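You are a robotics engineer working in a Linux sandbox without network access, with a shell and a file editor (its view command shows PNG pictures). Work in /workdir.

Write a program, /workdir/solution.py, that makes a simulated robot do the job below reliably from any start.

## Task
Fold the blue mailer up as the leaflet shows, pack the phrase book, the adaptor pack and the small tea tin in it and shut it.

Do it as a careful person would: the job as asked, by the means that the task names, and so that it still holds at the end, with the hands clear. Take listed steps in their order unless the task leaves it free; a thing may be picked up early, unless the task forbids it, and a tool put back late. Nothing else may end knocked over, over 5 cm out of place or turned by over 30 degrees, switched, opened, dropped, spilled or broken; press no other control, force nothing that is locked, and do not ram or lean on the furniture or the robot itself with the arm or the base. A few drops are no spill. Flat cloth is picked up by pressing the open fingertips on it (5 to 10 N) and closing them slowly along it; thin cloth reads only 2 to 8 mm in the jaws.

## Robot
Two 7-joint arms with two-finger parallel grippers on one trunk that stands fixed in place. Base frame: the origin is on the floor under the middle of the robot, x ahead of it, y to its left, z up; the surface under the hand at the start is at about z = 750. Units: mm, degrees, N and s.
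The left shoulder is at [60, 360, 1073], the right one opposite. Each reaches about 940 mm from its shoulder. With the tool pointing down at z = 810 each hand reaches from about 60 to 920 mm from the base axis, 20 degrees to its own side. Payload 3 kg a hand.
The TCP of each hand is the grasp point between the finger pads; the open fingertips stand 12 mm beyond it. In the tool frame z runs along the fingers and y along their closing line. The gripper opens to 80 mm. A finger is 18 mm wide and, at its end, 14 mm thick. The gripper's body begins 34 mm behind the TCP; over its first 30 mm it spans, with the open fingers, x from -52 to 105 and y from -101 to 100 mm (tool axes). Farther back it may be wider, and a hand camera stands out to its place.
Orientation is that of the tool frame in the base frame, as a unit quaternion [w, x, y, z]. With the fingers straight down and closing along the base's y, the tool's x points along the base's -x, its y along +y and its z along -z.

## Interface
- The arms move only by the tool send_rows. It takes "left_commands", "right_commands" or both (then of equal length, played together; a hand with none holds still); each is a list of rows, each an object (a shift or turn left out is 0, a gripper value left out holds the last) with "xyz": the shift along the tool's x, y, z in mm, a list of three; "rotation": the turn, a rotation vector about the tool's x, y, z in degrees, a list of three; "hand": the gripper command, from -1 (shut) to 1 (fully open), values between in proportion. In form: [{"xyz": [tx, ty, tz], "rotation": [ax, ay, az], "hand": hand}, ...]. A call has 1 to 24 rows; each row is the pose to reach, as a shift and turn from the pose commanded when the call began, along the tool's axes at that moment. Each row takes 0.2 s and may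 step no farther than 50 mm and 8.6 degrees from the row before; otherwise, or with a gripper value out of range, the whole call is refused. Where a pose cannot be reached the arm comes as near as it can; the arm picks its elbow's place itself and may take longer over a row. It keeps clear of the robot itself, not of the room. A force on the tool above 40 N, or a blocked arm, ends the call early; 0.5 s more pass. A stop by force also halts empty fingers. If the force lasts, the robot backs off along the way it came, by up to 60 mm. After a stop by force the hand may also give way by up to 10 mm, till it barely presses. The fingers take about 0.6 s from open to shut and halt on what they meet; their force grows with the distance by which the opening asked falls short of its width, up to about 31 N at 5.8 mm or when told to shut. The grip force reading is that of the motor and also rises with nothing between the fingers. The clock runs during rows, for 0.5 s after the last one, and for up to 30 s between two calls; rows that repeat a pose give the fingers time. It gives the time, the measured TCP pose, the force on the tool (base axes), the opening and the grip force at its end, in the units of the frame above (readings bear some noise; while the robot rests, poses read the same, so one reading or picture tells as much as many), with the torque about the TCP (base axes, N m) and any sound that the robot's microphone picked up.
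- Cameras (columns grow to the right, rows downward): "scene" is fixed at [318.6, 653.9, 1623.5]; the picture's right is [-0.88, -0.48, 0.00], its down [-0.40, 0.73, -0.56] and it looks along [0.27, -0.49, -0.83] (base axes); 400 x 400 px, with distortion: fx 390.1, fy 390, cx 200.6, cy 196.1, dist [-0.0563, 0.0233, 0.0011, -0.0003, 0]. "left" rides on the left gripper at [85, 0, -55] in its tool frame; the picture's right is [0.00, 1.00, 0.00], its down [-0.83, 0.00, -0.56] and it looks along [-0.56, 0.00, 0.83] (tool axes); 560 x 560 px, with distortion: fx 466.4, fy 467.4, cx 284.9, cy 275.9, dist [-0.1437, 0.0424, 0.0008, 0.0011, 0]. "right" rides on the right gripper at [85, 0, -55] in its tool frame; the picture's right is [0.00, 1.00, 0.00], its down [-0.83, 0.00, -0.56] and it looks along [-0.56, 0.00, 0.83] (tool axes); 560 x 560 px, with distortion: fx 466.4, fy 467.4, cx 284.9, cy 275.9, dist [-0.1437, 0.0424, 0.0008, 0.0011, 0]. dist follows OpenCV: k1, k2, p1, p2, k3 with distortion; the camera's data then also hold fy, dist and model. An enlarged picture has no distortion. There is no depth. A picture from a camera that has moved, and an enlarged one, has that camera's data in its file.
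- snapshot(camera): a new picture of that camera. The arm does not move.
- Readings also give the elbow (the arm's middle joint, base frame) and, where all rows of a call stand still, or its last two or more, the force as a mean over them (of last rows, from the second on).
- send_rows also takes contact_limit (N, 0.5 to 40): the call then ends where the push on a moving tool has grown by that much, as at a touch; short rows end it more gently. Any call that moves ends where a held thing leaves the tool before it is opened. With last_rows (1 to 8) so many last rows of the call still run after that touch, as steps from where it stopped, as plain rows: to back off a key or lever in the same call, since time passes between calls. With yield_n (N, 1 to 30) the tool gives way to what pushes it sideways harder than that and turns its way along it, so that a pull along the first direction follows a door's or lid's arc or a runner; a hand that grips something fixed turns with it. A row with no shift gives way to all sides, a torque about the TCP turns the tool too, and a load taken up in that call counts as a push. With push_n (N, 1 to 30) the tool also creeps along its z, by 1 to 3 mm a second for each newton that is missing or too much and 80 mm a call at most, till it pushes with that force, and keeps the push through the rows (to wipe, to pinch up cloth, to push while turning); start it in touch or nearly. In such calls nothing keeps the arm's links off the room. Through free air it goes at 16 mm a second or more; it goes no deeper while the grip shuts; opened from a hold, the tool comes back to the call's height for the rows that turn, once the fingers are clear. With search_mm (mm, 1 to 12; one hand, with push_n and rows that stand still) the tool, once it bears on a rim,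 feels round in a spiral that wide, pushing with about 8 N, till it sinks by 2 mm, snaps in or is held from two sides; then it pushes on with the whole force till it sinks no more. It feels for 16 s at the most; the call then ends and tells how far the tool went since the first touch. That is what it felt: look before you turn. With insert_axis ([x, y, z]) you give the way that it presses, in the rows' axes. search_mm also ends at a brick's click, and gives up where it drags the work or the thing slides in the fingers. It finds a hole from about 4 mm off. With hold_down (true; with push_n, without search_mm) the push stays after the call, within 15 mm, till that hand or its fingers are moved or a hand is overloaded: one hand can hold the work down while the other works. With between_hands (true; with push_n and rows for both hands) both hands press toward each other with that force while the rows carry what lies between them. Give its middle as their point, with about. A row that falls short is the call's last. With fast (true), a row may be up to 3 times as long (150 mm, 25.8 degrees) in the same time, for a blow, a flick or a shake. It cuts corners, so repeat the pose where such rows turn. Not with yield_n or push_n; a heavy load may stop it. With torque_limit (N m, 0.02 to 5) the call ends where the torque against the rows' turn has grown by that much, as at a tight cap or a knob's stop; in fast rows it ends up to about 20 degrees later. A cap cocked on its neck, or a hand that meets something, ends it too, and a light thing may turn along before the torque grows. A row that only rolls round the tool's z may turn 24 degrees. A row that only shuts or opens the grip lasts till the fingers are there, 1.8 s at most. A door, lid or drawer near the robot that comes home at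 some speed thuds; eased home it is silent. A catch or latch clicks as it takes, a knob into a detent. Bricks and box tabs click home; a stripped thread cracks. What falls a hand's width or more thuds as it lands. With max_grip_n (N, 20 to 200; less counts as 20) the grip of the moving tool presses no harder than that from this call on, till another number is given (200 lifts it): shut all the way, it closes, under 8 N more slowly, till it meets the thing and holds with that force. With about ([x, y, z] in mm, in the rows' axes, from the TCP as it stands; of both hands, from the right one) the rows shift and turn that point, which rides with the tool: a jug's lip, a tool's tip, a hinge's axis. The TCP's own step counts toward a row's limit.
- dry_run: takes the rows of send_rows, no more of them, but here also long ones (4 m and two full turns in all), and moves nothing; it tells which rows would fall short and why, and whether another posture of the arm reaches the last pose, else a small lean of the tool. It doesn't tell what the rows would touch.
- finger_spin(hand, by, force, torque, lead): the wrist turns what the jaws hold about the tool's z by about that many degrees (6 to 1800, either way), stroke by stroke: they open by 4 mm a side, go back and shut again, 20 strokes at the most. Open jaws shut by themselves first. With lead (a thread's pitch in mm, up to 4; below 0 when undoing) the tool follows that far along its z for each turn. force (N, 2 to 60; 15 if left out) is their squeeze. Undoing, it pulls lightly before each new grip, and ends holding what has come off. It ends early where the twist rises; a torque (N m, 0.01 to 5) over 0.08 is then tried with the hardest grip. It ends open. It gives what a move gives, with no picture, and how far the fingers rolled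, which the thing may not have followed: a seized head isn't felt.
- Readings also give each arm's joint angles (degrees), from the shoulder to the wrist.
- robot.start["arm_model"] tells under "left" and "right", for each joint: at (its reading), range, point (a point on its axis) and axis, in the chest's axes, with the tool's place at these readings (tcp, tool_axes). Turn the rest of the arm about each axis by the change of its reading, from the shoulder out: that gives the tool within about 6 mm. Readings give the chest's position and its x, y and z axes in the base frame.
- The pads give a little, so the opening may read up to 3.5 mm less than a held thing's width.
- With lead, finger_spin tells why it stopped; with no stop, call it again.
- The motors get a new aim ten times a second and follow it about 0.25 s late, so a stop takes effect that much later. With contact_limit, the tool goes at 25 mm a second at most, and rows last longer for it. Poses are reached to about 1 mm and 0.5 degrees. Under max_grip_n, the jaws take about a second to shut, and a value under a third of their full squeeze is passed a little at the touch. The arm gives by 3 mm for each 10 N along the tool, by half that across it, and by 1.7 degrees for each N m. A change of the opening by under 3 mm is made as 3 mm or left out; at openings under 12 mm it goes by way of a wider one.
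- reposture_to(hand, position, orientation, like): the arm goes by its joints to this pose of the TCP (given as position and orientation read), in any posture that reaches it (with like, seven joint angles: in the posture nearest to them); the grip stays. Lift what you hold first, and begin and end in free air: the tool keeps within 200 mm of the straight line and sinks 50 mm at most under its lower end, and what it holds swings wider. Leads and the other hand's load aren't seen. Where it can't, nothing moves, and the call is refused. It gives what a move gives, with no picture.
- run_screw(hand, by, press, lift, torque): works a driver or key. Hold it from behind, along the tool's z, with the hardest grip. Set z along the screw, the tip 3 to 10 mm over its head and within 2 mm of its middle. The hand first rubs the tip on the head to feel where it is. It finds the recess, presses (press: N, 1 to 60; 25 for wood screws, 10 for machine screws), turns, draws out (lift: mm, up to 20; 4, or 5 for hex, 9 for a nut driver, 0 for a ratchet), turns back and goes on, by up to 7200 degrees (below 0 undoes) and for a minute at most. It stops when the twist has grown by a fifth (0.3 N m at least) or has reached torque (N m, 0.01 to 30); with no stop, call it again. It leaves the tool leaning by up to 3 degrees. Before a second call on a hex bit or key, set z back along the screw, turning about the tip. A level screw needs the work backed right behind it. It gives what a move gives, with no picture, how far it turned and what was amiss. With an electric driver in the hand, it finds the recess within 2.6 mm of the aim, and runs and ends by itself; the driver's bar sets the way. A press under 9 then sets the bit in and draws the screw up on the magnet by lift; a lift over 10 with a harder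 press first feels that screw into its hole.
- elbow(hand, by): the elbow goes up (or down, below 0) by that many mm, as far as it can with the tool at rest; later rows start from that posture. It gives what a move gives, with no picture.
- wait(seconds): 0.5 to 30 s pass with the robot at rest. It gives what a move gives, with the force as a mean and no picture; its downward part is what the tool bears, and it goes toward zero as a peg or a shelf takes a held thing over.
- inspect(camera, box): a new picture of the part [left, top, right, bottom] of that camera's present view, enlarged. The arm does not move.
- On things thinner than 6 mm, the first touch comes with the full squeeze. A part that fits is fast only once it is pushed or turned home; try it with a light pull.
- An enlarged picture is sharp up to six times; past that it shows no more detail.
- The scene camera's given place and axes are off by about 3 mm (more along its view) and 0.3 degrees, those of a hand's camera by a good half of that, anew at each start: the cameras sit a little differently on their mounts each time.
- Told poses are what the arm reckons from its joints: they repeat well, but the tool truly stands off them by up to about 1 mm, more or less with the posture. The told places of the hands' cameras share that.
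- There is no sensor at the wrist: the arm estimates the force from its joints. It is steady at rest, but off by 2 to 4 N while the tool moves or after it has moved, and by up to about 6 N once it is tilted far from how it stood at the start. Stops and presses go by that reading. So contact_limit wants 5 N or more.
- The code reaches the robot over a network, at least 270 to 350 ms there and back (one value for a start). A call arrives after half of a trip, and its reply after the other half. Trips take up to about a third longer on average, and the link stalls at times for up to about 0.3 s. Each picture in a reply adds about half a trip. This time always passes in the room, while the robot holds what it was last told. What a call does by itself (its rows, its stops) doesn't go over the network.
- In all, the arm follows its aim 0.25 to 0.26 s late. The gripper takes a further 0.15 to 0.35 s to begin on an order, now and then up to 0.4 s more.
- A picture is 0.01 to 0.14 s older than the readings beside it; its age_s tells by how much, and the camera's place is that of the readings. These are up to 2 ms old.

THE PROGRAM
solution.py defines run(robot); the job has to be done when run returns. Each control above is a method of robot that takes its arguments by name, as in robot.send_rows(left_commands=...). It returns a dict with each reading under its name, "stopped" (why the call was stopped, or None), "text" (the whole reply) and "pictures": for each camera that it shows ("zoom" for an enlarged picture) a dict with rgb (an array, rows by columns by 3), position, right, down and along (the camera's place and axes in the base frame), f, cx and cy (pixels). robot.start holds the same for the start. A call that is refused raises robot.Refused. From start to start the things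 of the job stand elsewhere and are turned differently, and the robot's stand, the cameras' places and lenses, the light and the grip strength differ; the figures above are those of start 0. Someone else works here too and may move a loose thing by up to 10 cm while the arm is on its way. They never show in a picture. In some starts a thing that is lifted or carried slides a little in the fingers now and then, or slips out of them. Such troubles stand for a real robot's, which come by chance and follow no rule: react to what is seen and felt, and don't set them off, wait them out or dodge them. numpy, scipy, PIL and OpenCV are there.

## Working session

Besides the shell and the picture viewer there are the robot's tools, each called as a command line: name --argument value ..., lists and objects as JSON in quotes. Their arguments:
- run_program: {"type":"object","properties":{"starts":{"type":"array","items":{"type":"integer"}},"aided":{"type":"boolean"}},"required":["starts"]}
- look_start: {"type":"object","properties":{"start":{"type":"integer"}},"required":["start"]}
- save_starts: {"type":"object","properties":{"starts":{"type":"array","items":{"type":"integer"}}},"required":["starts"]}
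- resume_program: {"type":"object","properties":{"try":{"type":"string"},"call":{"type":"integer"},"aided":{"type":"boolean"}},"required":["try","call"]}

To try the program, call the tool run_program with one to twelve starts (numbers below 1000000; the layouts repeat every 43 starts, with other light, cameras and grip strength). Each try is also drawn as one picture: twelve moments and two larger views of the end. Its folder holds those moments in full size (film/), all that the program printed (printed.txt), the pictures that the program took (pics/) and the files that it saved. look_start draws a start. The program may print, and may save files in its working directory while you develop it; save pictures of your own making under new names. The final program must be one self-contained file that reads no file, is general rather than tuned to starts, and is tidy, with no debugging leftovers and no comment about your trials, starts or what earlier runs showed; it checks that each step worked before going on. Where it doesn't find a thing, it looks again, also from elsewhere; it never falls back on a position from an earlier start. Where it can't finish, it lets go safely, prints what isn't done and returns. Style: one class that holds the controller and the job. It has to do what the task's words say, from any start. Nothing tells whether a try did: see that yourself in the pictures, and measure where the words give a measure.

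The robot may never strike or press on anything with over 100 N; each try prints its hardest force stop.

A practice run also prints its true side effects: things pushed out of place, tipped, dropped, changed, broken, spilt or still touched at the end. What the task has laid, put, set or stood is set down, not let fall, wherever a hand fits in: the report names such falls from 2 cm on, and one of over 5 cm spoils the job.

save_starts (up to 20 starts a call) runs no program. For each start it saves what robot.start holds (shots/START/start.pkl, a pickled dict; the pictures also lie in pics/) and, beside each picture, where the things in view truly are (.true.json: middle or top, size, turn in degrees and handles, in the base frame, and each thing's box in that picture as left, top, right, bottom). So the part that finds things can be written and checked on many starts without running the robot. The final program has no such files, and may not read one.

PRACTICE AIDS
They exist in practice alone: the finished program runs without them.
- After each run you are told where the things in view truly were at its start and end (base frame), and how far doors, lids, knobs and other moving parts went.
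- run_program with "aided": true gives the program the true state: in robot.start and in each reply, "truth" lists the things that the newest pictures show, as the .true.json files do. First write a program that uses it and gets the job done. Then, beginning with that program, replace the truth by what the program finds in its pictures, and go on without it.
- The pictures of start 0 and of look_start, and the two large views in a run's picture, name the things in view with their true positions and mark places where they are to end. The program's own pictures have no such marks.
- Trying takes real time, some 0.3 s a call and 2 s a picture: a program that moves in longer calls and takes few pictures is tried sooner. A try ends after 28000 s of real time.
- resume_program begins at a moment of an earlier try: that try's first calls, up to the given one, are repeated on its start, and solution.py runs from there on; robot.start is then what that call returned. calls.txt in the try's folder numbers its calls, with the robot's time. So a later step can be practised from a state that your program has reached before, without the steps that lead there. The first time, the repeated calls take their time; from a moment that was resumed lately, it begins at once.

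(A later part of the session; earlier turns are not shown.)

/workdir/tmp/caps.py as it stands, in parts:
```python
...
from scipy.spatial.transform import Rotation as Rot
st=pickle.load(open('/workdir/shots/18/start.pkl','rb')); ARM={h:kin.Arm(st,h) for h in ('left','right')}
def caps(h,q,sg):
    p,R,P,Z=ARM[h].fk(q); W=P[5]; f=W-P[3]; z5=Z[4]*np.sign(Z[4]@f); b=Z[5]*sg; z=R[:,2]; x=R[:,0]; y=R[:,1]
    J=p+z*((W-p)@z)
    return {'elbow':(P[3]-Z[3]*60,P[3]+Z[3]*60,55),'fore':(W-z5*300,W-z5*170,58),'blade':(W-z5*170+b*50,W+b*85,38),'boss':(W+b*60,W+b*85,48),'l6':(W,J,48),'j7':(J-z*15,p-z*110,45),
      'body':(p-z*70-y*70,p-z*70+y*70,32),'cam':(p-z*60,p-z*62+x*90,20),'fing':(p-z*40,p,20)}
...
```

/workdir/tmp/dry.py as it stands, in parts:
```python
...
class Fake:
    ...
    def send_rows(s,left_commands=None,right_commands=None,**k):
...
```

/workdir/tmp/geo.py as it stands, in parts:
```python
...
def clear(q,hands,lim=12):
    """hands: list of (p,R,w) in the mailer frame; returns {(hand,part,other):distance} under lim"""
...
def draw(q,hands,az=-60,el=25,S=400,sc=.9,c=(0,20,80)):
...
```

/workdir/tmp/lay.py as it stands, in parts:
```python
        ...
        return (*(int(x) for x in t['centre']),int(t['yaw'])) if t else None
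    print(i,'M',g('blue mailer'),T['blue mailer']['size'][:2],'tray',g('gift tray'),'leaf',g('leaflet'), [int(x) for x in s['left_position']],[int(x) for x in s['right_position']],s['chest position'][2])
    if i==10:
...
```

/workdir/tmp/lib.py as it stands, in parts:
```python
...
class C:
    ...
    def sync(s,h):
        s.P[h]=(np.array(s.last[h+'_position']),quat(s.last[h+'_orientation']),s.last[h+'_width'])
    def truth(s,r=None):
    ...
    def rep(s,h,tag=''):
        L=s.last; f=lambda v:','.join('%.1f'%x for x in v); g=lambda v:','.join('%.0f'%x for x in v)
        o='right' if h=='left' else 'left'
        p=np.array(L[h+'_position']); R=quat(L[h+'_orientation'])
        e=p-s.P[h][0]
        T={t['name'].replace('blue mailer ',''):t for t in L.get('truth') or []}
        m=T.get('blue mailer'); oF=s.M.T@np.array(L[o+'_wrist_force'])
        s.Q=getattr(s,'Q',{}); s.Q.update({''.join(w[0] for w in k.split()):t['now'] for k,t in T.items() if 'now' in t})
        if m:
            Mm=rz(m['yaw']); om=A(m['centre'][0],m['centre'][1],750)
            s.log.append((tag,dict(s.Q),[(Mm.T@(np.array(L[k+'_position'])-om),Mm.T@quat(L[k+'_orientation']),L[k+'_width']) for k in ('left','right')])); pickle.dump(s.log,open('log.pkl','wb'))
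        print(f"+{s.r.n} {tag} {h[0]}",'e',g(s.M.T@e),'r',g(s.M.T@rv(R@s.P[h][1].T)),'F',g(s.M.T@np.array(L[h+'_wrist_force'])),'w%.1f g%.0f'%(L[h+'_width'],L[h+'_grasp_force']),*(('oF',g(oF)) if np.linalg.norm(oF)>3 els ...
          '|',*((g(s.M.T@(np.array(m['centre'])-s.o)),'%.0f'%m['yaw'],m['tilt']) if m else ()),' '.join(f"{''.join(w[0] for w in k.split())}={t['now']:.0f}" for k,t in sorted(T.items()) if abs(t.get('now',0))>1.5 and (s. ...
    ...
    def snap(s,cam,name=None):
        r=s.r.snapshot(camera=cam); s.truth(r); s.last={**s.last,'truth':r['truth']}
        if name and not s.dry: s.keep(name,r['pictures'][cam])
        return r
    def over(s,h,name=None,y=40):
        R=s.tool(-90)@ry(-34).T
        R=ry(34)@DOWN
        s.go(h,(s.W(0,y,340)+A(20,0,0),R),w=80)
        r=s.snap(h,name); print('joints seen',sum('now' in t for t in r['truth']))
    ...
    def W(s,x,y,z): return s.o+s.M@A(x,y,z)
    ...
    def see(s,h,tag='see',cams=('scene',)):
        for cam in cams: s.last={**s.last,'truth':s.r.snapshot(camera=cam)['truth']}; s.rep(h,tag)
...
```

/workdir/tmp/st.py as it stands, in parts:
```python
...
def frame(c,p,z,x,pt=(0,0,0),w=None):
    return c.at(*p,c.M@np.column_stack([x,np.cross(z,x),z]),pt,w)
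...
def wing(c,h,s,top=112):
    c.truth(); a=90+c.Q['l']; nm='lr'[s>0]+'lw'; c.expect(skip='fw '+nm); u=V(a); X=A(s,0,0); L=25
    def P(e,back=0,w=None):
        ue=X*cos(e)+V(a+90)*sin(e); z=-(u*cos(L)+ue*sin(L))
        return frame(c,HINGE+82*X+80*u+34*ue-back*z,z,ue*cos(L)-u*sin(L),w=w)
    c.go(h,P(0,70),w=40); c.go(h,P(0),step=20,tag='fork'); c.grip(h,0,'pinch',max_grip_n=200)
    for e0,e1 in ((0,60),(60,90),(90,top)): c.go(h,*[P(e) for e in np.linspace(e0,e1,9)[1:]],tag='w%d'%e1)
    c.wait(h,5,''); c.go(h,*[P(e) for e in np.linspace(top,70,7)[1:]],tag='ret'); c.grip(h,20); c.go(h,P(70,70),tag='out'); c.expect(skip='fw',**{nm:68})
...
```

```bash
cd /workdir; mkdir -p src; cat > src/a_head.py <<'E'
"""Fold the blue mailer, pack the three gifts in it and shut it.

The mailer is kept as a model of hinged panels that is fitted to the hand cameras' pictures
before and after every step. Its frame has the origin on the table under the middle of the floor,
x along the length and y toward the lid. Units are mm, degrees and N.
"""
from collections import namedtuple

import cv2
import numpy as np
from scipy.spatial.transform import Rotation

TABLE = 750.0
CARD = 2.9
HALF = CARD / 2
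FINGER = 14.5
SIDES = {'left': -1, 'right': 1}
OTHER = {'left': 'right', 'right': 'left'}
X, Y, Z = np.eye(3)
TIP = (0, 0, 12)
TCP = (0, 0, 0)
CAMERA_PLACE = np.array([85.0, 0.0, -55.0])
CAMERA_TILT = 34
PIXELS, FOCAL, COARSE = 600, 450.0, 4
LID_HINGE = np.array([0.0, 56.5, 60.4])
LID_LENGTH = 109.5

Pose = namedtuple('Pose', 'p R width', defaults=[None])
Panel = namedtuple('Panel', 'parent hinge axis outline')
View = namedtuple('View', 'hand origin axes rgb blue known evidence')


def vec(*values):
    return np.array(values, float)


def sin(angle):
    return np.sin(np.radians(angle))


def cos(angle):
    return np.cos(np.radians(angle))


def polar(angle):
    return vec(cos(angle), sin(angle))


def rising(angle):
    """Direction in the mailer's y-z plane, from +y upward."""
    return vec(0, cos(angle), sin(angle))


def rotation(turn):
    """Matrix of a rotation vector."""
    return cv2.Rodrigues(np.radians(turn))[0]


def turn_of(R):
    return Rotation.from_matrix(R).as_rotvec(degrees=True)


def aim(camera, lean=0, side=0):
    """Fingers down, the camera toward an azimuth; the hand leans that way, then sideways."""
    return rotation(Z * camera) @ rotation(Y * lean) @ rotation(X * side) @ np.diag([1.0, -1, -1])


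def tool_axes(z, x):
    return np.column_stack([x, np.cross(z, x), z])


def sweep(first, last, count):
    """Evenly spaced values after the first, up to the last."""
    return np.linspace(first, last, count + 1)[1:]


def make_panels():
    """The flat blank: every panel with its parent, its crease and its outline."""
    def mirrored(half):
        return half + [(-x, y) for x, y in reversed(half)]

    panels = {
        'floor': Panel(None, None, None, mirrored([(93, -56.5), (93, 56.5)])),
        'front': Panel('floor', -56.5 * Y, -X, mirrored([(91, -114), (91, -56.5)])),
        'back': Panel('floor', 56.5 * Y, X, mirrored([(91, 56.5), (91, 115.5)])),
        'lid': Panel('back', 115.5 * Y, X, mirrored([(83, 115.5), (83, 225)])),
        'tuck': Panel('lid', 225 * Y, X, mirrored(
            [(77.5, 225), (77.5, 256), (75.5, 266), (71, 272.5), (64.5, 276.5), (56, 278)])),
    }
    ear = [(90, 59.5), (138.5, 59.5), (142.5, 63.5), (142.5, 97), (118, 111), (90, 113)]
    flaps = {
        'front ear': ('front', [(x, -y) for x, y in ear]),
        'back ear': ('back', ear),
        'wall': ('floor', [(93, -58), (152, -58), (152, 58), (93, 58)]),
        'top': ('{} wall', [(152, -55), (159, -55), (159, 55), (152, 55)]),
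        'inner': ('{} top', [(159, -54), (215, -51), (215, 51), (159, 54)]),
        'wing': ('lid', [(82, 119), (100, 125), (110, 134), (131.5, 164), (131.5, 201), (82, 219)]),
    }
    for side, s in SIDES.items():
        for name, (parent, outline) in flaps.items():
            panels[f'{side} {name}'] = Panel(parent.format(side), s * outline[0][0] * X, -s * Y,
                                             [(s * x, y) for x, y in outline])
    return panels


def panel_edges(name):
    """Start, end and outward normal of each edge of a panel."""
    corners = np.array(PANELS[name].outline, float)
    for a, b in zip(corners, np.roll(corners, -1, axis=0)):
        out = vec(b[1] - a[1], a[0] - b[0]) / np.linalg.norm(b - a)
        yield a, b, out * np.sign(out @ (a - corners.mean(axis=0)))


def make_rim():
    """Points along all edges: their panel, place, outward normal and whether the edge is cut."""
    points = []
    for index, name in enumerate(PANELS):
        creases = [p for key, p in PANELS.items() if p.parent and name in (key, p.parent)]
        for a, b, out in panel_edges(name):
            cut = not any(all(abs(np.cross(vec(*end, 0) - p.hinge, p.axis)[2]) < 1.5 for end in (a, b))
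                          for p in creases)
            count = int(np.linalg.norm(b - a) / 4)
            points += [(index, vec(*(a + (b - a) * (i + 0.5) / count), HALF), vec(*out, 0), cut)
                       for i in range(count)]
    return [np.array(column) for column in zip(*points)]


PANELS = make_panels()
JOINTS = list(PANELS)[1:]
CORNERS = [np.array([(x, y, HALF) for x, y in panel.outline]) for panel in PANELS.values()]
BOUNDS = [np.array([(*out, -out @ a) for a, _, out in panel_edges(name)]) for name in PANELS]
RIM_PANEL, RIM_POINT, RIM_OUT, RIM_CUT = make_rim()
MOUNT = {hand: [f'{hand} camera {i}' for i in range(6)] for hand in SIDES}


E
cat > src/b_motion.py <<'E'
class MailerJob:
    """The controller of both arms and the job that they do."""

    def __init__(self, robot):
        self.robot = robot
        self.reading = robot.start
        self.target = {hand: self.measured(hand) for hand in SIDES}
        self.state = dict.fromkeys(['x', 'y', 'yaw', *JOINTS, *MOUNT['left'], *MOUNT['right']], 0.0)
        self.unsure = set()
        self.holding = dict.fromkeys(SIDES)
        self.locked = set()
        self.heard = ''
        self.work_x = None

    # ------------------------------------------------------------------ moving

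    def measured(self, hand):
        w, x, y, z = self.reading[f'{hand}_orientation']
        return Pose(vec(*self.reading[f'{hand}_position']),
                    Rotation.from_quat([x, y, z, w]).as_matrix(), self.reading[f'{hand}_width'])

    def settle(self, hand):
        """Count the next rows from where the hand really is."""
        self.target[hand] = self.measured(hand)

    def place(self):
        """The mailer's origin and axes in the base frame."""
        return vec(self.state['x'], self.state['y'], TABLE), rotation(Z * self.state['yaw'])

    def at(self, point, R, tip=TIP, width=None):
        """The pose that puts a point of the tool on a point of the mailer's frame."""
        origin, heading = self.place()
        return Pose(origin + heading @ (vec(*point) - R @ vec(*tip)), heading @ R, width)

    def shifted(self, pose, *shift):
        return pose._replace(p=pose.p + self.place()[1] @ vec(*shift))

    @staticmethod
    def drawn_back(pose, distance):
        return pose._replace(p=pose.p - distance * pose.R[:, 2])

    @staticmethod
    def path(start, goal, step):
        """Poses of the rows from start to goal, which close in slowly on the table."""
        turn = turn_of(start.R.T @ goal.R)
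        width = start.width if goal.width is None else goal.width

        def between(f):
            return Pose(start.p + (goal.p - start.p) * f, start.R @ rotation(turn * f),
                        start.width + (width - start.width) * f)

        def height(f):
            p, R, w = between(f)
            return p[2] + 12 * R[2, 2] - 7 * abs(R[2, 0]) - (w / 2 + FINGER) * abs(R[2, 1]) - TABLE

        count = np.ceil(max(1, np.linalg.norm(goal.p - start.p) / step, np.linalg.norm(turn) / 8))
        poses, done = [], 0.0
        while done < 1 - 1e-9:
            ahead, now = min(1.0, done + 1 / count), height(done)
            while height(ahead) < 12 and now - height(ahead) > max(3, 0.6 * (now - 3)):
                ahead = done + (ahead - done) * 0.7
            poses.append(between(ahead))
            done = ahead
        return [pose if goal.width is not None else pose._replace(width=None) for pose in poses]

    def plan(self, ways, step):
        """For each row, the pose of every hand that moves; the hands pass their waypoints together."""
        last, rows = dict(self.target), []
        for i in range(max(map(len, ways.values()))):
            goals = {hand: way[min(i, len(way) - 1)] for hand, way in ways.items()}
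            legs = {hand: self.path(last[hand], goal, step) for hand, goal in goals.items()}
            rows += [{hand: leg[min(k, len(leg) - 1)] for hand, leg in legs.items()}
                     for k in range(max(map(len, legs.values())))]
            for hand, goal in goals.items():
                last[hand] = goal if goal.width is not None else goal._replace(width=last[hand].width)
        return rows

    def row(self, hand, pose):
        p, R, _ = self.target[hand]
        row = {'xyz': (R.T @ (pose.p - p)).tolist(), 'rotation': turn_of(R.T @ pose.R).tolist()}
        if pose.width is not None:
            row['hand'] = float(np.clip(pose.width / 40 - 1, -1, 1))
        return row

    def move_both(self, ways, step=40, **limits):
        """Play the waypoints of one hand or both; raise RuntimeError where a hand is stopped."""
        rows, restarts = self.plan(ways, step), 0
        while rows:
            batch, rows = rows[:24], rows[24:]
            self.reading = self.robot.send_rows(
                **{f'{hand}_commands': [self.row(hand, poses[hand]) for poses in batch] for hand in ways},
                **limits)
            stopped, text = self.reading['stopped'], self.reading['text']
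            self.heard += ''.join(line for line in text.splitlines() if 'heard' in line)
            if stopped and 'held thing left' in stopped and restarts < 4:
                restarts += 1
                rest = batch[int(stopped.split('row ')[1].split()[0]) - 1:] + rows
                for hand in ways:
                    self.settle(hand)
                rows = self.plan({hand: [poses[hand] for poses in rest] for hand in ways}, step)
            elif stopped or 'short by' in text:
                for hand in SIDES:
                    self.settle(hand)
                raise RuntimeError(stopped or 'a pose is out of reach')
            else:
                for hand in ways:
                    widths = [poses[hand].width for poses in batch if poses[hand].width is not None]
                    width = widths[-1] if widths else self.target[hand].width
                    self.target[hand] = batch[-1][hand]._replace(width=width)

    def move(self, hand, *way, width=None, **options):
        """Move one hand; a width given here is asked from the first row on."""
        if width is not None:
            self.target[hand] = self.target[hand]._replace(width=width)
            way = [pose._replace(width=width) for pose in way]
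        self.move_both({hand: way}, **options)

    def hover(self, hand, *way, **options):
        """Move through free air, ready for exact work from there."""
        self.move(hand, *way, **options)
        width = self.target[hand].width
        self.target[hand] = self.measured(hand)._replace(width=width)

    def grip(self, hand, width, force=200):
        self.move(hand, self.target[hand], width=width, max_grip_n=force)
        return self.reading[f'{hand}_width']

    def pinch(self, hand, what):
        """Shut the jaws on one layer of card."""
        if not 1.2 < self.grip(hand, 0) < 5:
            raise RuntimeError(f'the {hand} hand missed the {what}')

    def wait(self, seconds):
        self.reading = self.robot.wait(seconds=seconds)

E
cat > src/c_vision.py <<'E'
    # ------------------------------------------------------------------ seeing the mailer

    @staticmethod
    def frames(state):
        """Axes and origins that carry each panel from the flat blank into the base frame."""
        placed = {'floor': (rotation(Z * state['yaw']), vec(state['x'], state['y'], TABLE))}
        for name in JOINTS:
            panel = PANELS[name]
            R, t = placed[panel.parent]
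            if state[name]:
                hinge, bend = panel.hinge + HALF * Z, rotation(panel.axis * state[name])
                R, t = R @ bend, R @ (hinge - bend @ hinge) + t
            placed[name] = R, t
        return [np.array(column) for column in zip(*placed.values())]

    @staticmethod
    def camera(view, state):
        """Place and axes of a view, with what is known of the camera's seat on its mount."""
        error = vec(*(state[key] for key in MOUNT[view.hand]))
        return view.origin + view.axes @ error[:3], view.axes @ rotation(error[3:])

    def project(self, view, state, points):
        origin, axes = self.camera(view, state)
        local = (points - origin) @ axes
        return FOCAL * local[..., :2] / np.maximum(local[..., 2:], 1) + (PIXELS - 1) / 2

    @staticmethod
    def rays(axes, pixels):
        flat = (pixels - (PIXELS - 1) / 2) / FOCAL
        rays = np.concatenate([flat, np.ones_like(flat[..., :1])], axis=-1) @ axes.T
        return rays / np.linalg.norm(rays, axis=-1, keepdims=True)

    @staticmethod
    def sample(image, pixels):
        pixels = pixels.astype(np.float32)
        return cv2.remap(image, pixels[..., 0], pixels[..., 1], cv2.INTER_LINEAR)

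    def robot_shapes(self, viewer):
        """Capsules round the parts of the robot that a hand's camera may see."""
        for hand in SIDES:
            p, R, width = self.measured(hand)
            parts = [((0, s * (width / 2 + 7), 5), (0, s * (width / 2 + 14), -34), 16) for s in (-1, 1)]
            if hand != viewer:
                parts += [((0, -78, -58), (0, 78, -58), 34), ((0, -75, -90), (0, 75, -90), 36),
                          ((-35, 0, -62), (92, 0, -62), 28), ((0, 0, -110), (0, 0, -230), 62)]
                yield p - 220 * R[:, 2], vec(*self.reading[f'{hand}_elbow']), 110
            for a, b, radius in parts:
                yield p + R @ vec(*a), p + R @ vec(*b), radius

    def picture(self, hand):
        """A picture without distortion, scaled so that the table is white."""
        shot = self.robot.snapshot(camera=hand)['pictures'][hand]
        lens = np.array([[shot['f'], 0, shot['cx']], [0, shot['fy'], shot['cy']], [0, 0, 1]])
        pinhole = np.array([[FOCAL, 0, (PIXELS - 1) / 2], [0, FOCAL, (PIXELS - 1) / 2], [0, 0, 1]])
        maps = cv2.initUndistortRectifyMap(lens, vec(*shot['dist']), None, pinhole, (PIXELS, PIXELS),
                                           cv2.CV_32FC1)
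        rgb = cv2.remap(np.float32(shot['rgb']), *maps, cv2.INTER_LINEAR)
        known = cv2.remap(np.ones(shot['rgb'].shape[:2], np.float32), *maps, cv2.INTER_LINEAR) > 0.99

        origin = vec(*shot['position'])
        axes = np.column_stack([shot['right'], shot['down'], shot['along']])
        small = PIXELS // COARSE
        rays = self.rays(axes, np.dstack(np.mgrid[:small, :small][::-1]) * COARSE + (COARSE - 1) / 2)
        hidden = np.zeros((small, small), bool)
        for a, b, radius in self.robot_shapes(hand):
            for centre in np.linspace(a, b, int(np.linalg.norm(b - a) / radius * 3) + 2) - origin:
                along = np.maximum(rays @ centre, 0)
                hidden |= centre @ centre - along ** 2 < radius ** 2
        known &= ~hidden.repeat(COARSE, axis=0).repeat(COARSE, axis=1)

        red = rgb[..., 0][known]
        rgb /= np.median(rgb[known][red >= np.percentile(red, 70)], axis=0)
        smooth = cv2.GaussianBlur(rgb, (0, 0), 0.6)
        tint = (smooth[..., 2] - smooth[..., 0]) / (smooth[..., 2] + smooth[..., 0] + 0.12)
        blue = np.clip((tint - 0.08) / 0.22, 0, 1)
        vote = np.where(known, np.maximum(2 * blue - 1, -np.clip(smooth[..., 0] / 0.3, 0, 1)), 0)
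        evidence = cv2.resize(np.float32(vote), (small, small), interpolation=cv2.INTER_AREA)
        return View(hand, origin, axes, rgb, blue, np.float32(known), evidence)

    def silhouette(self, view, state, frames):
        corners = np.concatenate([c @ R.T + t for c, R, t in zip(CORNERS, *frames)])
        pixels = (self.project(view, state, corners) - (COARSE - 1) / 2) / COARSE
        pixels = np.int32(np.round(np.clip(pixels, -500, 500) * 16))
        mask, first = np.zeros(view.evidence.shape, np.uint8), 0
        for panel in CORNERS:
            cv2.fillConvexPoly(mask, pixels[first:first + len(panel)], 1, shift=4)
            first += len(panel)
        return mask

    def overlap(self, views, state):
        frames = self.frames(state)
        return sum(float(view.evidence[self.silhouette(view, state, frames) > 0].sum()) for view in views)

    def search(self, views, start, spread):
        """The state within the spread whose silhouette covers the most blue and the least else."""
        def merit(state):
            strayed = sum(((state[key] - start[key]) / width) ** 2 for key, width in spread.items())
            return self.overlap(views, state) - 25 * strayed

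        moves = [{key: width} for key, width in spread.items()]
        moves += [{key: width / 2, PANELS[key].parent: -width / 4} for key, width in spread.items()
                  if key in JOINTS and PANELS[key].parent in spread and width > 10]
        best = start
        for scale, count in ((1, 17), (0.5, 9), (0.25, 7), (0.12, 7)):
            for move in moves:
                best = max(({**best, **{key: best[key] + f * by for key, by in move.items()}}
                            for f in np.linspace(-scale, scale, count)), key=merit)
        return best

    @staticmethod
    def depth(frames, origin, rays):
        """How far each ray goes before it meets a panel."""
        nearest = np.full(len(rays), np.inf)
        for bounds, R, t in zip(BOUNDS, *frames):
            start, along = (origin - t) @ R, rays @ R
            reach = (HALF - start[2]) / np.where(abs(along[:, 2]) < 1e-6, 1e-6, along[:, 2])
            flat = start[:2] + along[:, :2] * reach[:, None]
            hit = (reach > 0) & (flat @ bounds[:, :2].T + bounds[:, 2] < 0).all(axis=1)
            nearest = np.where(hit, np.minimum(nearest, reach), nearest)
        return nearest

    def match_edges(self, view, state, reach):
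        """Pair the rim points that should show as the end of the blue with such ends in the picture."""
        frames = self.frames(state)
        origin, axes = self.camera(view, state)
        R, t = frames[0][RIM_PANEL], frames[1][RIM_PANEL]
        normal, out = R[:, :, 2], np.einsum('nij,nj->ni', R, RIM_OUT)
        sight = np.einsum('nij,nj->ni', R, RIM_POINT) + t - origin
        distance = np.linalg.norm(sight, axis=1)
        facing = -(sight * normal).sum(axis=1) / distance
        local = RIM_POINT + np.outer(np.sign(facing), HALF * Z)
        points = np.einsum('nij,nj->ni', R, local) + t

        pixel = self.project(view, state, points)
        along = self.project(view, state, points + np.cross(normal, out)) - pixel
        across = along[:, ::-1] * (1, -1) / (np.linalg.norm(along, axis=1, keepdims=True) + 1e-9)
        outward = ((self.project(view, state, points + out) - pixel) * across).sum(axis=1)
        across *= np.sign(outward)[:, None]
        cut_face = self.project(view, state, points - normal * np.sign(facing)[:, None] * CARD) - pixel
        shows_cut = RIM_CUT & ((cut_face * across).sum(axis=1) > 1.8)
        alone = np.isinf(self.depth(frames, origin, self.rays(axes, pixel + 5 * across)))
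        in_sight = self.depth(frames, origin, self.rays(axes, pixel)) > distance - 8

        offsets = np.arange(-reach - 1.5, reach + 1.6, 0.5)
        lines = pixel[:, None] + across[:, None] * offsets[:, None]
        usable = (in_sight & (alone | shows_cut) & (abs(outward) > 0.15)
                  & (self.sample(view.known, lines).min(axis=1) > 0.9))
        blue = self.sample(view.blue, lines)
        drop, offsets = blue[:, :-6] - blue[:, 6:], offsets[3:-3]
        peak = offsets[np.argmax(drop * np.exp(-0.5 * (offsets / reach) ** 2), axis=1)]
        weight = np.clip(drop, 0, 1) ** 2 * (abs(offsets - peak[:, None]) <= 2.5)
        offset = weight @ offsets / (weight.sum(axis=1) + 1e-9)
        found = usable & (weight.max(axis=1) > 0.2)
        return dict(panel=RIM_PANEL[found], local=local[found], across=across[found],
                    goal=(pixel + across * offset[:, None])[found], usable=usable,
                    close=found & (abs(offset) < 1.8), alone=alone)

    def refine(self, views, start, prior, sigma):
        """Fit the model's edges to the pictures; also tell what share of its outline was found."""
        def misses(state):
            R, t = self.frames(state)
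            return np.concatenate([
                ((self.project(view, state, np.einsum('nij,nj->ni', R[m['panel']], m['local'])
                               + t[m['panel']]) - m['goal']) * m['across']).sum(axis=1)
                for view, m in zip(views, matches)])

        state, stiffness = dict(start), 1 / vec(*sigma.values()) ** 2
        for reach in (9, 7, 5, 4, 3, 3):
            matches = [self.match_edges(view, state, reach) for view in views]
            miss = misses(state)
            slope = np.column_stack([(misses({**state, key: state[key] + 0.05}) - miss) / 0.05
                                     for key in sigma])
            strayed, change = vec(*(state[key] - prior[key] for key in sigma)), np.zeros(len(sigma))
            for _ in range(4):
                weighted = slope.T / (1 + ((miss + slope @ change) / (0.3 * reach)) ** 2) / 4
                change = -np.linalg.solve(weighted @ slope + np.diag(stiffness),
                                          weighted @ miss + stiffness * strayed)
            state.update({key: state[key] + by for key, by in zip(sigma, change)})
        found = sum((m['close'] & m['alone']).sum() for m in matches)
        return state, found / max(sum((m['usable'] & m['alone']).sum() for m in matches), 60)

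    def fit(self, views, start, shift=8, unsure=()):
        """The state that explains the pictures best, near a guess, and the share of outline found."""
        spread = {'x': shift, 'y': shift, 'yaw': shift / 3, **{key: 90 for key in JOINTS if key in unsure}}
        sigma = {'x': 10, 'y': 10, 'yaw': 5, **{key: 25 if key in unsure else 3 for key in JOINTS
                                                if key in unsure or start[key]}}
        rough = self.search(views, start, spread)
        prior = {**start, 'x': rough['x'], 'y': rough['y'], 'yaw': rough['yaw']}
        return max((self.refine(views, guess, prior, sigma) for guess in (start, rough)),
                   key=lambda result: result[1])

    def refit(self, views):
        """Fit the mailer where the largest blue patch lies, turned any way."""
        view = max(views, key=lambda v: (v.evidence > 0).sum())
        count, _, stats, centres = cv2.connectedComponentsWithStats(np.uint8(view.evidence > 0))
        if count < 2:
            return self.state, 0
        origin, axes = self.camera(view, self.state)
        ray = self.rays(axes, centres[1 + np.argmax(stats[1:, cv2.CC_STAT_AREA])] * COARSE)
        x, y, _ = origin + ray * (TABLE - origin[2]) / min(ray[2], -0.2)
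        guesses = [self.search(views, {**self.state, 'x': x, 'y': y, 'yaw': self.state['yaw'] + turn},
                               {'x': 160, 'y': 160, 'yaw': 30}) for turn in range(-180, 180, 30)]
        guesses.sort(key=lambda state: -self.overlap(views, state))
        return max((self.fit(views, guess, 20, self.unsure) for guess in guesses[:2]),
                   key=lambda result: result[1])

E
cat > tmp/vt.py <<'E'
"""offline vision helpers"""
import sys,pickle,json,time,numpy as np,cv2,glob
G={}
exec(''.join(open(f).read() for f in sorted(glob.glob('/workdir/src/[a-y]_*.py'))),G)
globals().update({k:v for k,v in G.items() if k[0]!='_'})
class Shot:
    def __init__(s,reading,pic): s.start=reading; s.pic=pic
    def snapshot(s,camera): return {'pictures':{camera:s.pic}}
def view_of(reading,pic,hand):
    j=MailerJob(Shot(reading,pic)); return j,j.picture(hand)
def overlay(j,v,st,gain=190):
    im=np.clip(v.rgb**.7*gain*(.6+.4*v.known[...,None]),0,255).astype(np.uint8); m=j.match_edges(v,st,3); R,t=j.frames(st)
    P=j.project(v,st,np.einsum('nij,nj->ni',R[RIM_PANEL],RIM_POINT)+t[RIM_PANEL])
    for p,u,c in zip(P,m['usable'],m['close']):
        if u: cv2.circle(im,tuple(np.int32(np.round(p))),1,(0,255,0) if c else (255,0,0),-1)
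        elif 0<=p.min() and p.max()<599: im[int(p[1]+.5),int(p[0]+.5)]=(255,255,0)
    return im
def save(ims,n=3,name='/workdir/tmp/o.png',size=None):
    if size: ims=[cv2.resize(i,(size,size),interpolation=cv2.INTER_AREA) for i in ims]
    ims=ims+[ims[0]*0]*(-len(ims)%n if len(ims)>n else 0)
    cv2.imwrite(name,np.vstack([np.hstack(ims[i:i+n]) for i in range(0,len(ims),n)])[...,::-1])
E
cat > tmp/q.py <<'E'
import sys; sys.path.insert(0,'tmp')
from vt import *
ims=[]
for i in range(30):
    s=pickle.load(open(f'shots/{i}/start.pkl','rb')); T={}
    for f in glob.glob(f'shots/{i}/pics/*.true.json'):
        for t in json.load(open(f))['things']: T[t['name']]=t
    t0=time.time(); j,v=view_of(s,s['pictures']['left'],'left'); t1=time.time(); st,q=j.refit([v]); m=T['blue mailer']
    print(i,'q%.2f'%q,'%.1f %.1f %.1f'%(st['x']-m['centre'][0],st['y']-m['centre'][1],(st['yaw']-m['yaw']+180)%360-180),'t%.1f %.1f'%(t1-t0,time.time()-t1),end=' | ' if i%3<2 else '\n')
    if i in (7,9,21): ims.append(overlay(j,v,st))
save(ims)
E
python tmp/q.py
```

```text
0 q0.83 -3.0 -1.3 -0.2 t0.1 0.4 | 1 q0.84 -4.4 -1.1 0.8 t0.0 0.3 | 2 q0.96 0.1 -1.5 0.7 t0.0 0.4
3 q0.91 -0.6 -3.5 0.6 t0.0 0.4 | 4 q0.67 -2.8 -0.1 0.1 t0.0 0.4 | 5 q0.90 -0.6 -1.3 0.3 t0.0 0.4
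6 q0.97 -4.0 -0.5 -0.3 t0.0 0.4 | 7 q0.97 -1.2 -1.5 -0.3 t0.0 0.4 | 8 q0.93 -3.3 -1.6 -0.2 t0.0 0.4
9 q0.82 -0.1 -0.3 0.1 t0.0 0.4 | 10 q0.78 -1.8 0.7 -0.5 t0.0 0.4 | 11 q0.92 -2.4 -0.7 0.2 t0.0 0.4
12 q0.86 -0.4 -1.1 0.1 t0.0 0.4 | 13 q0.81 -4.7 -0.4 0.3 t0.0 0.4 | 14 q0.74 -2.2 -0.6 0.4 t0.0 0.4
15 q0.53 -4.0 -0.2 0.3 t0.0 0.4 | 16 q0.95 -1.7 -0.5 0.0 t0.0 0.4 | 17 q0.86 -1.3 1.3 -0.1 t0.0 0.4
18 q0.91 2.1 -2.1 0.6 t0.0 0.4 | 19 q0.97 -0.2 1.6 0.4 t0.0 0.4 | 20 q0.93 -1.2 -1.0 -0.4 t0.0 0.4
21 q0.85 -0.8 -1.0 -0.0 t0.0 0.4 | 22 q0.97 1.2 -0.5 0.2 t0.0 0.4 | 23 q0.85 -0.5 0.4 -0.3 t0.0 0.4
24 q0.55 -3.1 -1.3 0.5 t0.0 0.4 | 25 q0.84 -1.4 0.2 0.5 t0.0 0.4 | 26 q0.49 26.7 243.3 -103.8 t0.0 0.4
27 q0.81 -3.2 -1.2 -0.5 t0.1 0.4 | 28 q0.94 -0.1 -1.1 0.1 t0.0 0.4 | 29 q0.78 -0.4 -3.1 -0.1 t0.0 0.4
```

View /workdir/tmp/o.png

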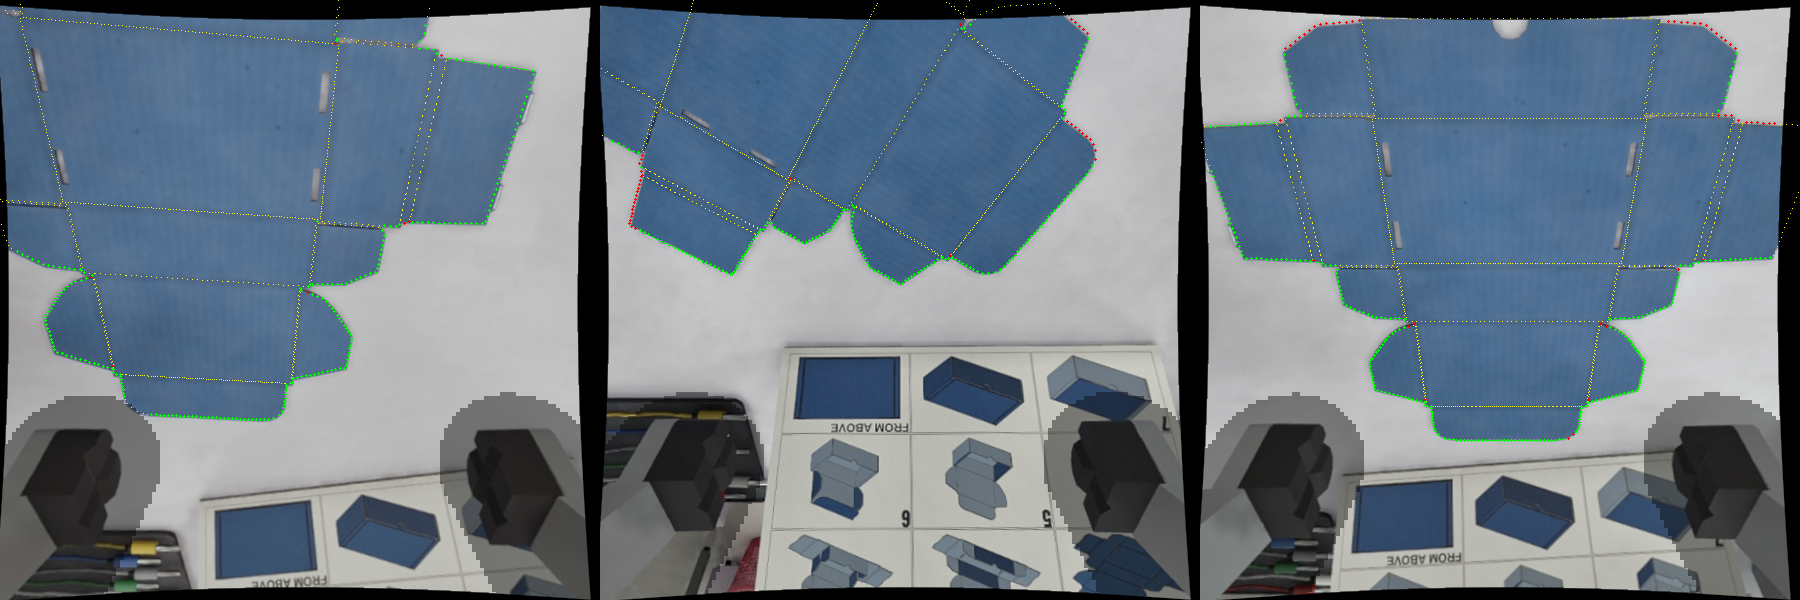

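```bash
cd /workdir; cat > tmp/q.py <<'E'
import sys; sys.path.insert(0,'tmp')
from vt import *
from scipy.spatial.transform import Rotation as Rot
R_={}
def acc(j,v,st):
    m=j.match_edges(v,st,3); R,t=j.frames(st); o,ax=j.camera(v,st); r=j.rays(ax,m['goal']); P=o+r*((752.9-o[2])/r[:,2])[:,None]; L=(P-t[0])@R[0]
    for k,l,p in zip(m['panel'],m['local'],L):
        n=list(PANELS)[k]
        for e,(a,b,out) in enumerate(panel_edges(n)):
            if abs((l[:2]-a)@out)<.01:
                key=(n.replace('left ','').replace('right ',''),abs(a[0]+b[0])/2,(a[1]+b[1])/2,round(abs(out[0]),1),round(out[1],1)); R_.setdefault(key,[]).append((p[:2]-a)@out)
E_=[]
def one(s,pic,tr=None):
    j,v=view_of(s,pic,'left'); st,q=j.refit([v])
    sig={'x':10,'y':10,'yaw':5,**dict(zip(MOUNT['left'],(1.7,1.7,1.7,.2,.2,.2)))}
    st,q=j.refine([v],st,st,sig); acc(j,v,st)
    if tr: E_.append([*(rotation(Z*st['yaw']).T@vec(st['x']-tr['centre'][0],st['y']-tr['centre'][1],0))[:2],(st['yaw']-tr['yaw']+180)%360-180,q,*[st[k] for k in MOUNT['left']]])
for i in range(30):
    if i in (26,5,25,1,12): continue
    s=pickle.load(open(f'shots/{i}/start.pkl','rb')); T={}
    for f in glob.glob(f'shots/{i}/pics/*.true.json'):
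        for t in json.load(open(f))['things']: T[t['name']]=t
    one(s,s['pictures']['left'],T['blue mailer'])
print(np.mean(E_,0).round(2),np.std(E_,0).round(2))
for f in glob.glob('runs/*/o1.pkl')+['runs/003_start19/top.pkl']:
    pic=pickle.load(open(f,'rb')); ax=np.column_stack([pic['right'],pic['down'],pic['along']]); Rt=ax@np.array([[0,1,0],[-.83,0,-.56],[-.56,0,.83]]); q=Rot.from_matrix(Rt).as_quat()
    s=dict(s); s['left_position']=np.array(pic['position'])-Rt@CAMERA_PLACE; s['left_orientation']=[q[3],*q[:3]]; s['right_position']=[400,-600,1000]; one(s,pic)
for k,v in sorted(R_.items()):
    if len(v)>25: print(k,len(v),'%.2f %.2f'%(np.median(v),np.std(v)))
E
python tmp/q.py
```

```text
[ 0.49  0.34  0.02  0.97 -0.    0.92 -1.47 -0.17  0.01  0.01] [1.16 1.68 0.32 0.01 0.02 0.95 1.48 0.08 0.07 0.05]
('back', np.float64(0.0), np.float64(115.5), np.float64(0.0), np.float64(1.0)) 68 0.20 0.30
('back', np.float64(91.0), np.float64(86.0), np.float64(1.0), np.float64(0.0)) 111 0.31 0.31
('back ear', np.float64(104.0), np.float64(112.0), np.float64(0.1), np.float64(1.0)) 460 0.07 0.20
('back ear', np.float64(130.25), np.float64(104.0), np.float64(0.5), np.float64(0.9)) 436 0.07 0.16
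('back ear', np.float64(140.5), np.float64(61.5), np.float64(0.7), np.float64(-0.7)) 52 -0.68 0.19
('back ear', np.float64(142.5), np.float64(80.25), np.float64(1.0), np.float64(-0.0)) 462 0.12 0.15
('front', np.float64(0.0), np.float64(-114.0), np.float64(0.0), np.float64(-1.0)) 513 0.19 0.21
('front', np.float64(91.0), np.float64(-85.25), np.float64(1.0), np.float64(0.0)) 35 0.34 0.35
('front ear', np.float64(104.0), np.float64(-112.0), np.float64(0.1), np.float64(-1.0)) 164 -0.66 0.29
('front ear', np.float64(130.25), np.float64(-104.0), np.float64(0.5), np.float64(-0.9)) 197 -0.46 0.20
('front ear', np.float64(140.5), np.float64(-61.5), np.float64(0.7), np.float64(0.7)) 38 -0.49 0.27
('front ear', np.float64(142.5), np.float64(-80.25), np.float64(1.0), np.float64(-0.0)) 270 -0.01 0.16
('inner', np.float64(187.0), np.float64(-52.5), np.float64(0.1), np.float64(-1.0)) 511 -0.66 0.39
('inner', np.float64(187.0), np.float64(52.5), np.float64(0.1), np.float64(1.0)) 680 -0.37 0.26
('inner', np.float64(215.0), np.float64(0.0), np.float64(1.0), np.float64(0.0)) 986 0.19 0.54
('lid', np.float64(0.0), np.float64(225.0), np.float64(0.0), np.float64(1.0)) 92 0.89 0.68
('lid', np.float64(83.0), np.float64(170.25), np.float64(1.0), np.float64(0.0)) 191 0.46 0.68
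('top', np.float64(155.5), np.float64(-55.0), np.float64(0.0), np.float64(-1.0)) 38 -1.73 0.30
('top', np.float64(155.5), np.float64(55.0), np.float64(0.0), np.float64(1.0)) 52 -1.37 0.25
('tuck', np.float64(0.0), np.float64(278.0), np.float64(0.0), np.float64(1.0)) 910 -0.29 0.19
('tuck', np.float64(60.25), np.float64(277.25), np.float64(0.2), np.float64(1.0)) 129 -0.38 0.22
('tuck', np.float64(67.75), np.float64(274.5), np.float64(0.5), np.float64(0.9)) 63 -0.69 0.20
('tuck', np.float64(73.25), np.float64(269.25), np.float64(0.8), np.float64(0.6)) 62 -0.61 0.19
('tuck', np.float64(76.5), np.float64(261.0), np.float64(1.0), np.float64(0.2)) 125 -0.14 0.20
('tuck', np.float64(77.5), np.float64(240.5), np.float64(1.0), np.float64(0.0)) 460 -0.17 0.24
('wall', np.float64(122.5), np.float64(-58.0), np.float64(0.0), np.float64(-1.0)) 95 -0.39 0.32
('wall', np.float64(122.5), np.float64(58.0), np.float64(0.0), np.float64(1.0)) 153 -0.01 0.32
('wall', np.float64(152.0), np.float64(0.0), np.float64(1.0), np.float64(0.0)) 90 0.26 0.19
('wing', np.float64(91.0), np.float64(122.0), np.float64(0.3), np.float64(-0.9)) 231 1.07 0.52
('wing', np.float64(105.0), np.float64(129.5), np.float64(0.7), np.float64(-0.7)) 198 0.19 0.28
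('wing', np.float64(106.75), np.float64(210.0), np.float64(0.3), np.float64(0.9)) 795 0.37 0.20
('wing', np.float64(120.75), np.float64(149.0), np.float64(0.8), np.float64(-0.6)) 572 0.47 0.50
('wing', np.float64(131.5), np.float64(182.5), np.float64(1.0), np.float64(-0.0)) 491 -0.26 0.17
```

```bash
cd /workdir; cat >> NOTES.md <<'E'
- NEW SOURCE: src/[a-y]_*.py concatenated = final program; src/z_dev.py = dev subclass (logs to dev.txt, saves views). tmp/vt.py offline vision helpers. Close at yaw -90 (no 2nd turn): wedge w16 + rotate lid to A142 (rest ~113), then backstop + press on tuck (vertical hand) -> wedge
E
python - <<'E'
s=open('src/a_head.py').read()
s=s.replace("(75.5, 266), (71, 272.5), (64.5, 276.5), (56, 278)","(75, 266), (70.5, 272), (64, 276), (56, 277.8)")
s=s.replace("(142.5, 97), (118, 111), (90, 113)]","(142.5, 97), (118, 110.7), (90, 112.7)]")
s=s.replace("[(152, -55), (159, -55), (159, 55), (152, 55)]","[(152, -53.5), (159, -53.5), (159, 53.5), (152, 53.5)]")
s=s.replace("[(159, -54), (215, -51), (215, 51), (159, 54)]","[(159, -53.5), (215, -50.5), (215, 50.5), (159, 53.5)]")
s=s.replace("""        'wing': ('lid', [(82, 119), (100, 125), (110, 134), (131.5, 164), (131.5, 201), (82, 219)]),""","""        'wing': ('lid', [(82, 118), (100, 124.3), (110, 133.5), (131.5, 163.5), (131.5, 201), (82, 219.5)]),""")
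s=s.replace("LID_LENGTH = 109.5\n","""LID_LENGTH = 109.5
WORK_Y = 210
REST_JOINTS = {'left': [18, -25, -15, 150, -8, 53, -80], 'right': [27, 8, 21, 117, -3, 56, -41]}
""")
open('src/a_head.py','w').write(s)
s=open('src/c_vision.py').read()
s=s.replace("""                                                if key in unsure or start[key]}}
""","""                                                if key in unsure or start[key]}}
        for view in views:
            sigma.update(zip(MOUNT[view.hand], self.mount_doubt * vec(1, 1, 1, 0.1, 0.1, 0.1)))
""")
s=s.replace('''    def picture(self, hand):
''','''    def picture(self, hand):
''')
open('src/c_vision.py','w').write(s)
s=open('src/b_motion.py').read()
s=s.replace("        self.unsure = set()\n","        self.unsure = set()\n        self.mount_doubt = 2.0\n")
open('src/b_motion.py','w').write(s)
E
cat > src/d_look.py <<'E'
    def expect(self, angles):
        """Note how the creases should now stand; the next look checks them."""
        self.state.update(angles)
        self.unsure |= set(angles)

    def adopt(self, state):
        self.state.update({key: state[key] for key in ['x', 'y', *JOINTS]},
                          yaw=(state['yaw'] + 225) % 360 - 225)
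        self.unsure = set()

    @staticmethod
    def viewpoint(target, camera, lean=0, distance=390):
        """The pose from which a hand's camera looks at a point of the base frame."""
        R = aim(camera, lean)
        sight = R @ vec(-sin(CAMERA_TILT), 0, cos(CAMERA_TILT))
        return Pose(target - distance * sight - R @ CAMERA_PLACE, R, 80)

    def overhead(self, hand, x, y, distance=460):
        self.hover(hand, self.viewpoint(vec(x, y, TABLE), 180, -CAMERA_TILT, distance))
        return self.picture(hand)

    def park(self, hand):
        """Take a hand aside, out of the other one's way."""
        self.let_go(hand)
        self.hover(hand, Pose(vec(430, WORK_Y - 400 * SIDES[hand], TABLE + 270), aim(-90 * SIDES[hand]), 80))

    def look(self, *hands, focus=(0, 20, 0)):
        """Bring the model up to date from the hands' own sides; search anew where it doesn't fit."""
        for distance in (390, 420, 450):
            target = self.at(focus, np.eye(3), TCP).p
            self.move_both({hand: [self.viewpoint(target, -90 * SIDES[hand], 0, distance)] for hand in hands})
            for hand in hands:
                self.settle(hand)
            views = [self.picture(hand) for hand in hands]
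            fits = [self.fit(views, self.state, unsure=self.unsure)]
            if fits[0][1] < 0.75:
                fits += [self.refit(views), self.fit(views, fits[0][0], 20, self.loose_joints())]
            state, share = max(fits, key=lambda result: result[1])
            moved = np.hypot(state['x'] - self.state['x'], state['y'] - self.state['y'])
            if share > 0.55:
                self.adopt(state)
                if moved < 50:
                    return
        raise RuntimeError('the mailer does not show as expected')

    def loose_joints(self):
        fixed = {f'{side} {part}' for side in self.locked for part in ('wall', 'inner', 'front ear', 'back ear')}
        return {key for key in JOINTS if (self.state[key] or key in self.unsure)
                and key not in fixed and not key.endswith('top')}

    def find_blank(self):
        """Look down on the table till the flat blank is found; give that picture."""
        spots = [(self.state['x'], self.state['y'])] if self.state['x'] else []
        for spot in spots + [(500, 130), (500, 350), (520, -60), (680, 130)]:
            view = self.overhead('left', *spot)
            state, share = self.refit([view])
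            if share > 0.7:
                self.adopt(state)
                return view
        raise RuntimeError('no flat blue mailer is in sight')

    def top_view(self, view, image, centre, half, z, scale=1.0):
        """An image of the view laid on a level plane; rows run along the base's x, columns along y."""
        steps = np.arange(-half * scale, half * scale + 1) / scale
        x, y = np.meshgrid(centre[0] + steps, centre[1] + steps, indexing='ij')
        return self.sample(image, self.project(view, self.state, np.dstack([x, y, np.full_like(x, z)])))

    def choose_work_place(self):
        """Find the table's edge and the first obstacle behind the blank; the work goes between them."""
        middle, half = np.clip(self.state['x'], 450, 620), 320
        view = self.overhead('left', middle, WORK_Y, 480)
        blank = self.silhouette(view, self.state, self.frames(self.state))
        blank = cv2.dilate(blank, np.ones((7, 7), np.uint8)).repeat(COARSE, axis=0).repeat(COARSE, axis=1)
        light, known, blank = (self.top_view(view, np.float32(image), (middle, WORK_Y), half, TABLE)
                               for image in (np.log(view.rgb[..., 1] + 0.05), view.known, blank))
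        light = cv2.GaussianBlur(light, (0, 0), 1.2)
        known = cv2.erode(known, np.ones((13, 13), np.uint8)) > 0.9
        step = abs(np.roll(light, 3, axis=0) - np.roll(light, -3, axis=0))
        blocked = (~known | (step > 0.12) & (blank < 0.1))[:, half - 110:half + 110]
        near = middle - np.percentile(np.argmax(blocked[half::-1], axis=0), 50)
        far = middle + np.percentile(np.argmax(blocked[half:], axis=0), 25)
        self.work_x = max(near + 110, min(465, far - 290))

    def calibrate(self):
        """Find how the hand cameras sit on their mounts, from two views each of the flat blank."""
        views = []
        for hand in SIDES:
            self.park(OTHER[hand])
            target = self.at((0, 60 - 30 * SIDES[hand], 0), np.eye(3), TCP).p
            for camera, lean in ((180, -15), (-90 * SIDES[hand], 0)):
                self.hover(hand, self.viewpoint(target, camera, lean, 380))
                views.append(self.picture(hand))
        state, share = self.fit(views, self.state)
        if share < 0.85:
            raise RuntimeError('the views of the blank disagree')
        self.state.update(state)
        self.mount_doubt = 0.4

E
cat > src/e_hold.py <<'E'
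    # ------------------------------------------------------------------ holding the mailer

    def let_go(self, hand, anyhow=False):
        """End a hold: take the load off, open the jaws and back out along the fingers."""
        if self.holding[hand] or anyhow:
            self.holding[hand] = None
            pose = self.measured(hand)
            if pose.p[2] < TABLE + 230:
                self.move(hand, pose._replace(width=None), step=3)
                if self.reading[f'{hand}_grasp_force'] > 3:
                    self.grip(hand, min(pose.width + 22, 80))
                self.hover(hand, self.drawn_back(pose._replace(width=None), 75), step=20)

    def drag(self):
        """Slide the flat blank toward the work place under two fingertips: first aside, then round."""
        start = dict(self.state)
        shift = vec(self.work_x - start['x'], WORK_Y - start['y'])
        distance = np.linalg.norm(shift)
        shift *= min(1.15, 220 / max(distance, 1))
        turn = np.clip(-1.15 * start['yaw'], -100, 100) if distance < 45 else 0
        R = aim(120 - turn / 2 - start['yaw'], 22)

        def pose(height):
            return self.at((0, 20, CARD + 8 * sin(22) + height), R, width=80)

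        self.hover('left', pose(100), pose(10))
        self.move('left', pose(-3), step=3)
        way = []
        for f in sweep(0, 1, int(max(np.linalg.norm(shift) / 15, abs(turn) / 5)) + 2):
            self.state.update(x=start['x'] + shift[0] * f, y=start['y'] + shift[1] * f,
                              yaw=start['yaw'] + turn * f)
            way.append(pose(-3))
        self.move('left', *way, pose(40))
        self.find_blank()

    def pin(self, hand, x, y, lean, force, focus=(0, 20, 0)):
        """Hold the floor down with one fingertip, and see with the other hand that it is the floor."""
        if self.holding[hand] == ('floor', x, y):
            return
        R = aim(-90 * SIDES[hand], lean, 10)
        corner = min(((5, s * (15 + FINGER), 8) for s in (1, -1)), key=lambda point: (R @ point)[2])

        def pose(height):
            return self.at((x, y, CARD + 4 + height), R, corner, 30)

        if self.holding[hand]:
            self.move(hand, self.drawn_back(self.measured(hand), 12))
        else:
            self.move(hand, pose(110))
        self.holding[hand] = 'floor', x, y
        self.hover(hand, pose(12), step=25)
        unloaded = self.reading[f'{hand}_wrist_force'][2]
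        self.move(hand, pose(3), pose(-1), pose(-3), pose(-5), step=6)
        give = self.measured(hand).p[2] - self.target[hand].p[2]
        stiffness = np.clip((self.reading[f'{hand}_wrist_force'][2] - unloaded) / max(give, 0.1), 1.8, 3.5)
        self.move(hand, pose(give - 5 - force / stiffness), step=3)
        self.look(OTHER[hand], focus=focus)
        if np.linalg.norm(pose(0).p - self.measured(hand).p) > 15:
            raise RuntimeError('the mailer is not where the finger holds it')

    def on_front_wall(self, x, angle, lean, reach=48):
        R = rotation(X * (90 - angle)) @ aim(0 if x > 0 else 180, lean)
        return self.at(vec(x, -56.5, HALF) + reach * rising(180 - angle), R, TCP)

    def clamp(self, hand, x, lean):
        """Pinch the front wall, stand it upright and bear down on it."""
        if self.holding[hand] == ('front', x):
            return
        self.let_go(hand)
        angle = self.state['front']
        self.move(hand, self.on_front_wall(x, angle, lean, 130), width=30)
        self.reading = self.robot.elbow(hand=hand, by=300)
        self.hover(hand, self.on_front_wall(x, angle, lean, 80))
        self.holding[hand] = 'front', x
        self.move(hand, self.on_front_wall(x, angle, lean), step=12)
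        self.pinch(hand, 'front wall')
        self.state['front'] = max(angle, 88)
        upright = self.on_front_wall(x, self.state['front'], lean)
        self.move(hand, upright, self.shifted(upright, 0, 0, -4), step=2)

    def hold_back_wall(self):
        """Pinch the flat right ear of the back wall, stand the wall upright and bear down."""
        if self.holding['right'] == 'back':
            return
        self.let_go('right')
        angle = self.state['back']
        tilt = min(90 - angle, 15)

        def pose(angle, tilt, shift=(0, 0, 0), width=None):
            return self.at(vec(128, 56.5, HALF) + 30 * rising(angle) + shift,
                           rotation(-X * tilt) @ aim(0, 25), TCP, width)

        self.hover('right', pose(angle, 0, (60, -60, 110), 50), pose(angle, 0, (45, -12, 20)))
        self.holding['right'] = 'back'
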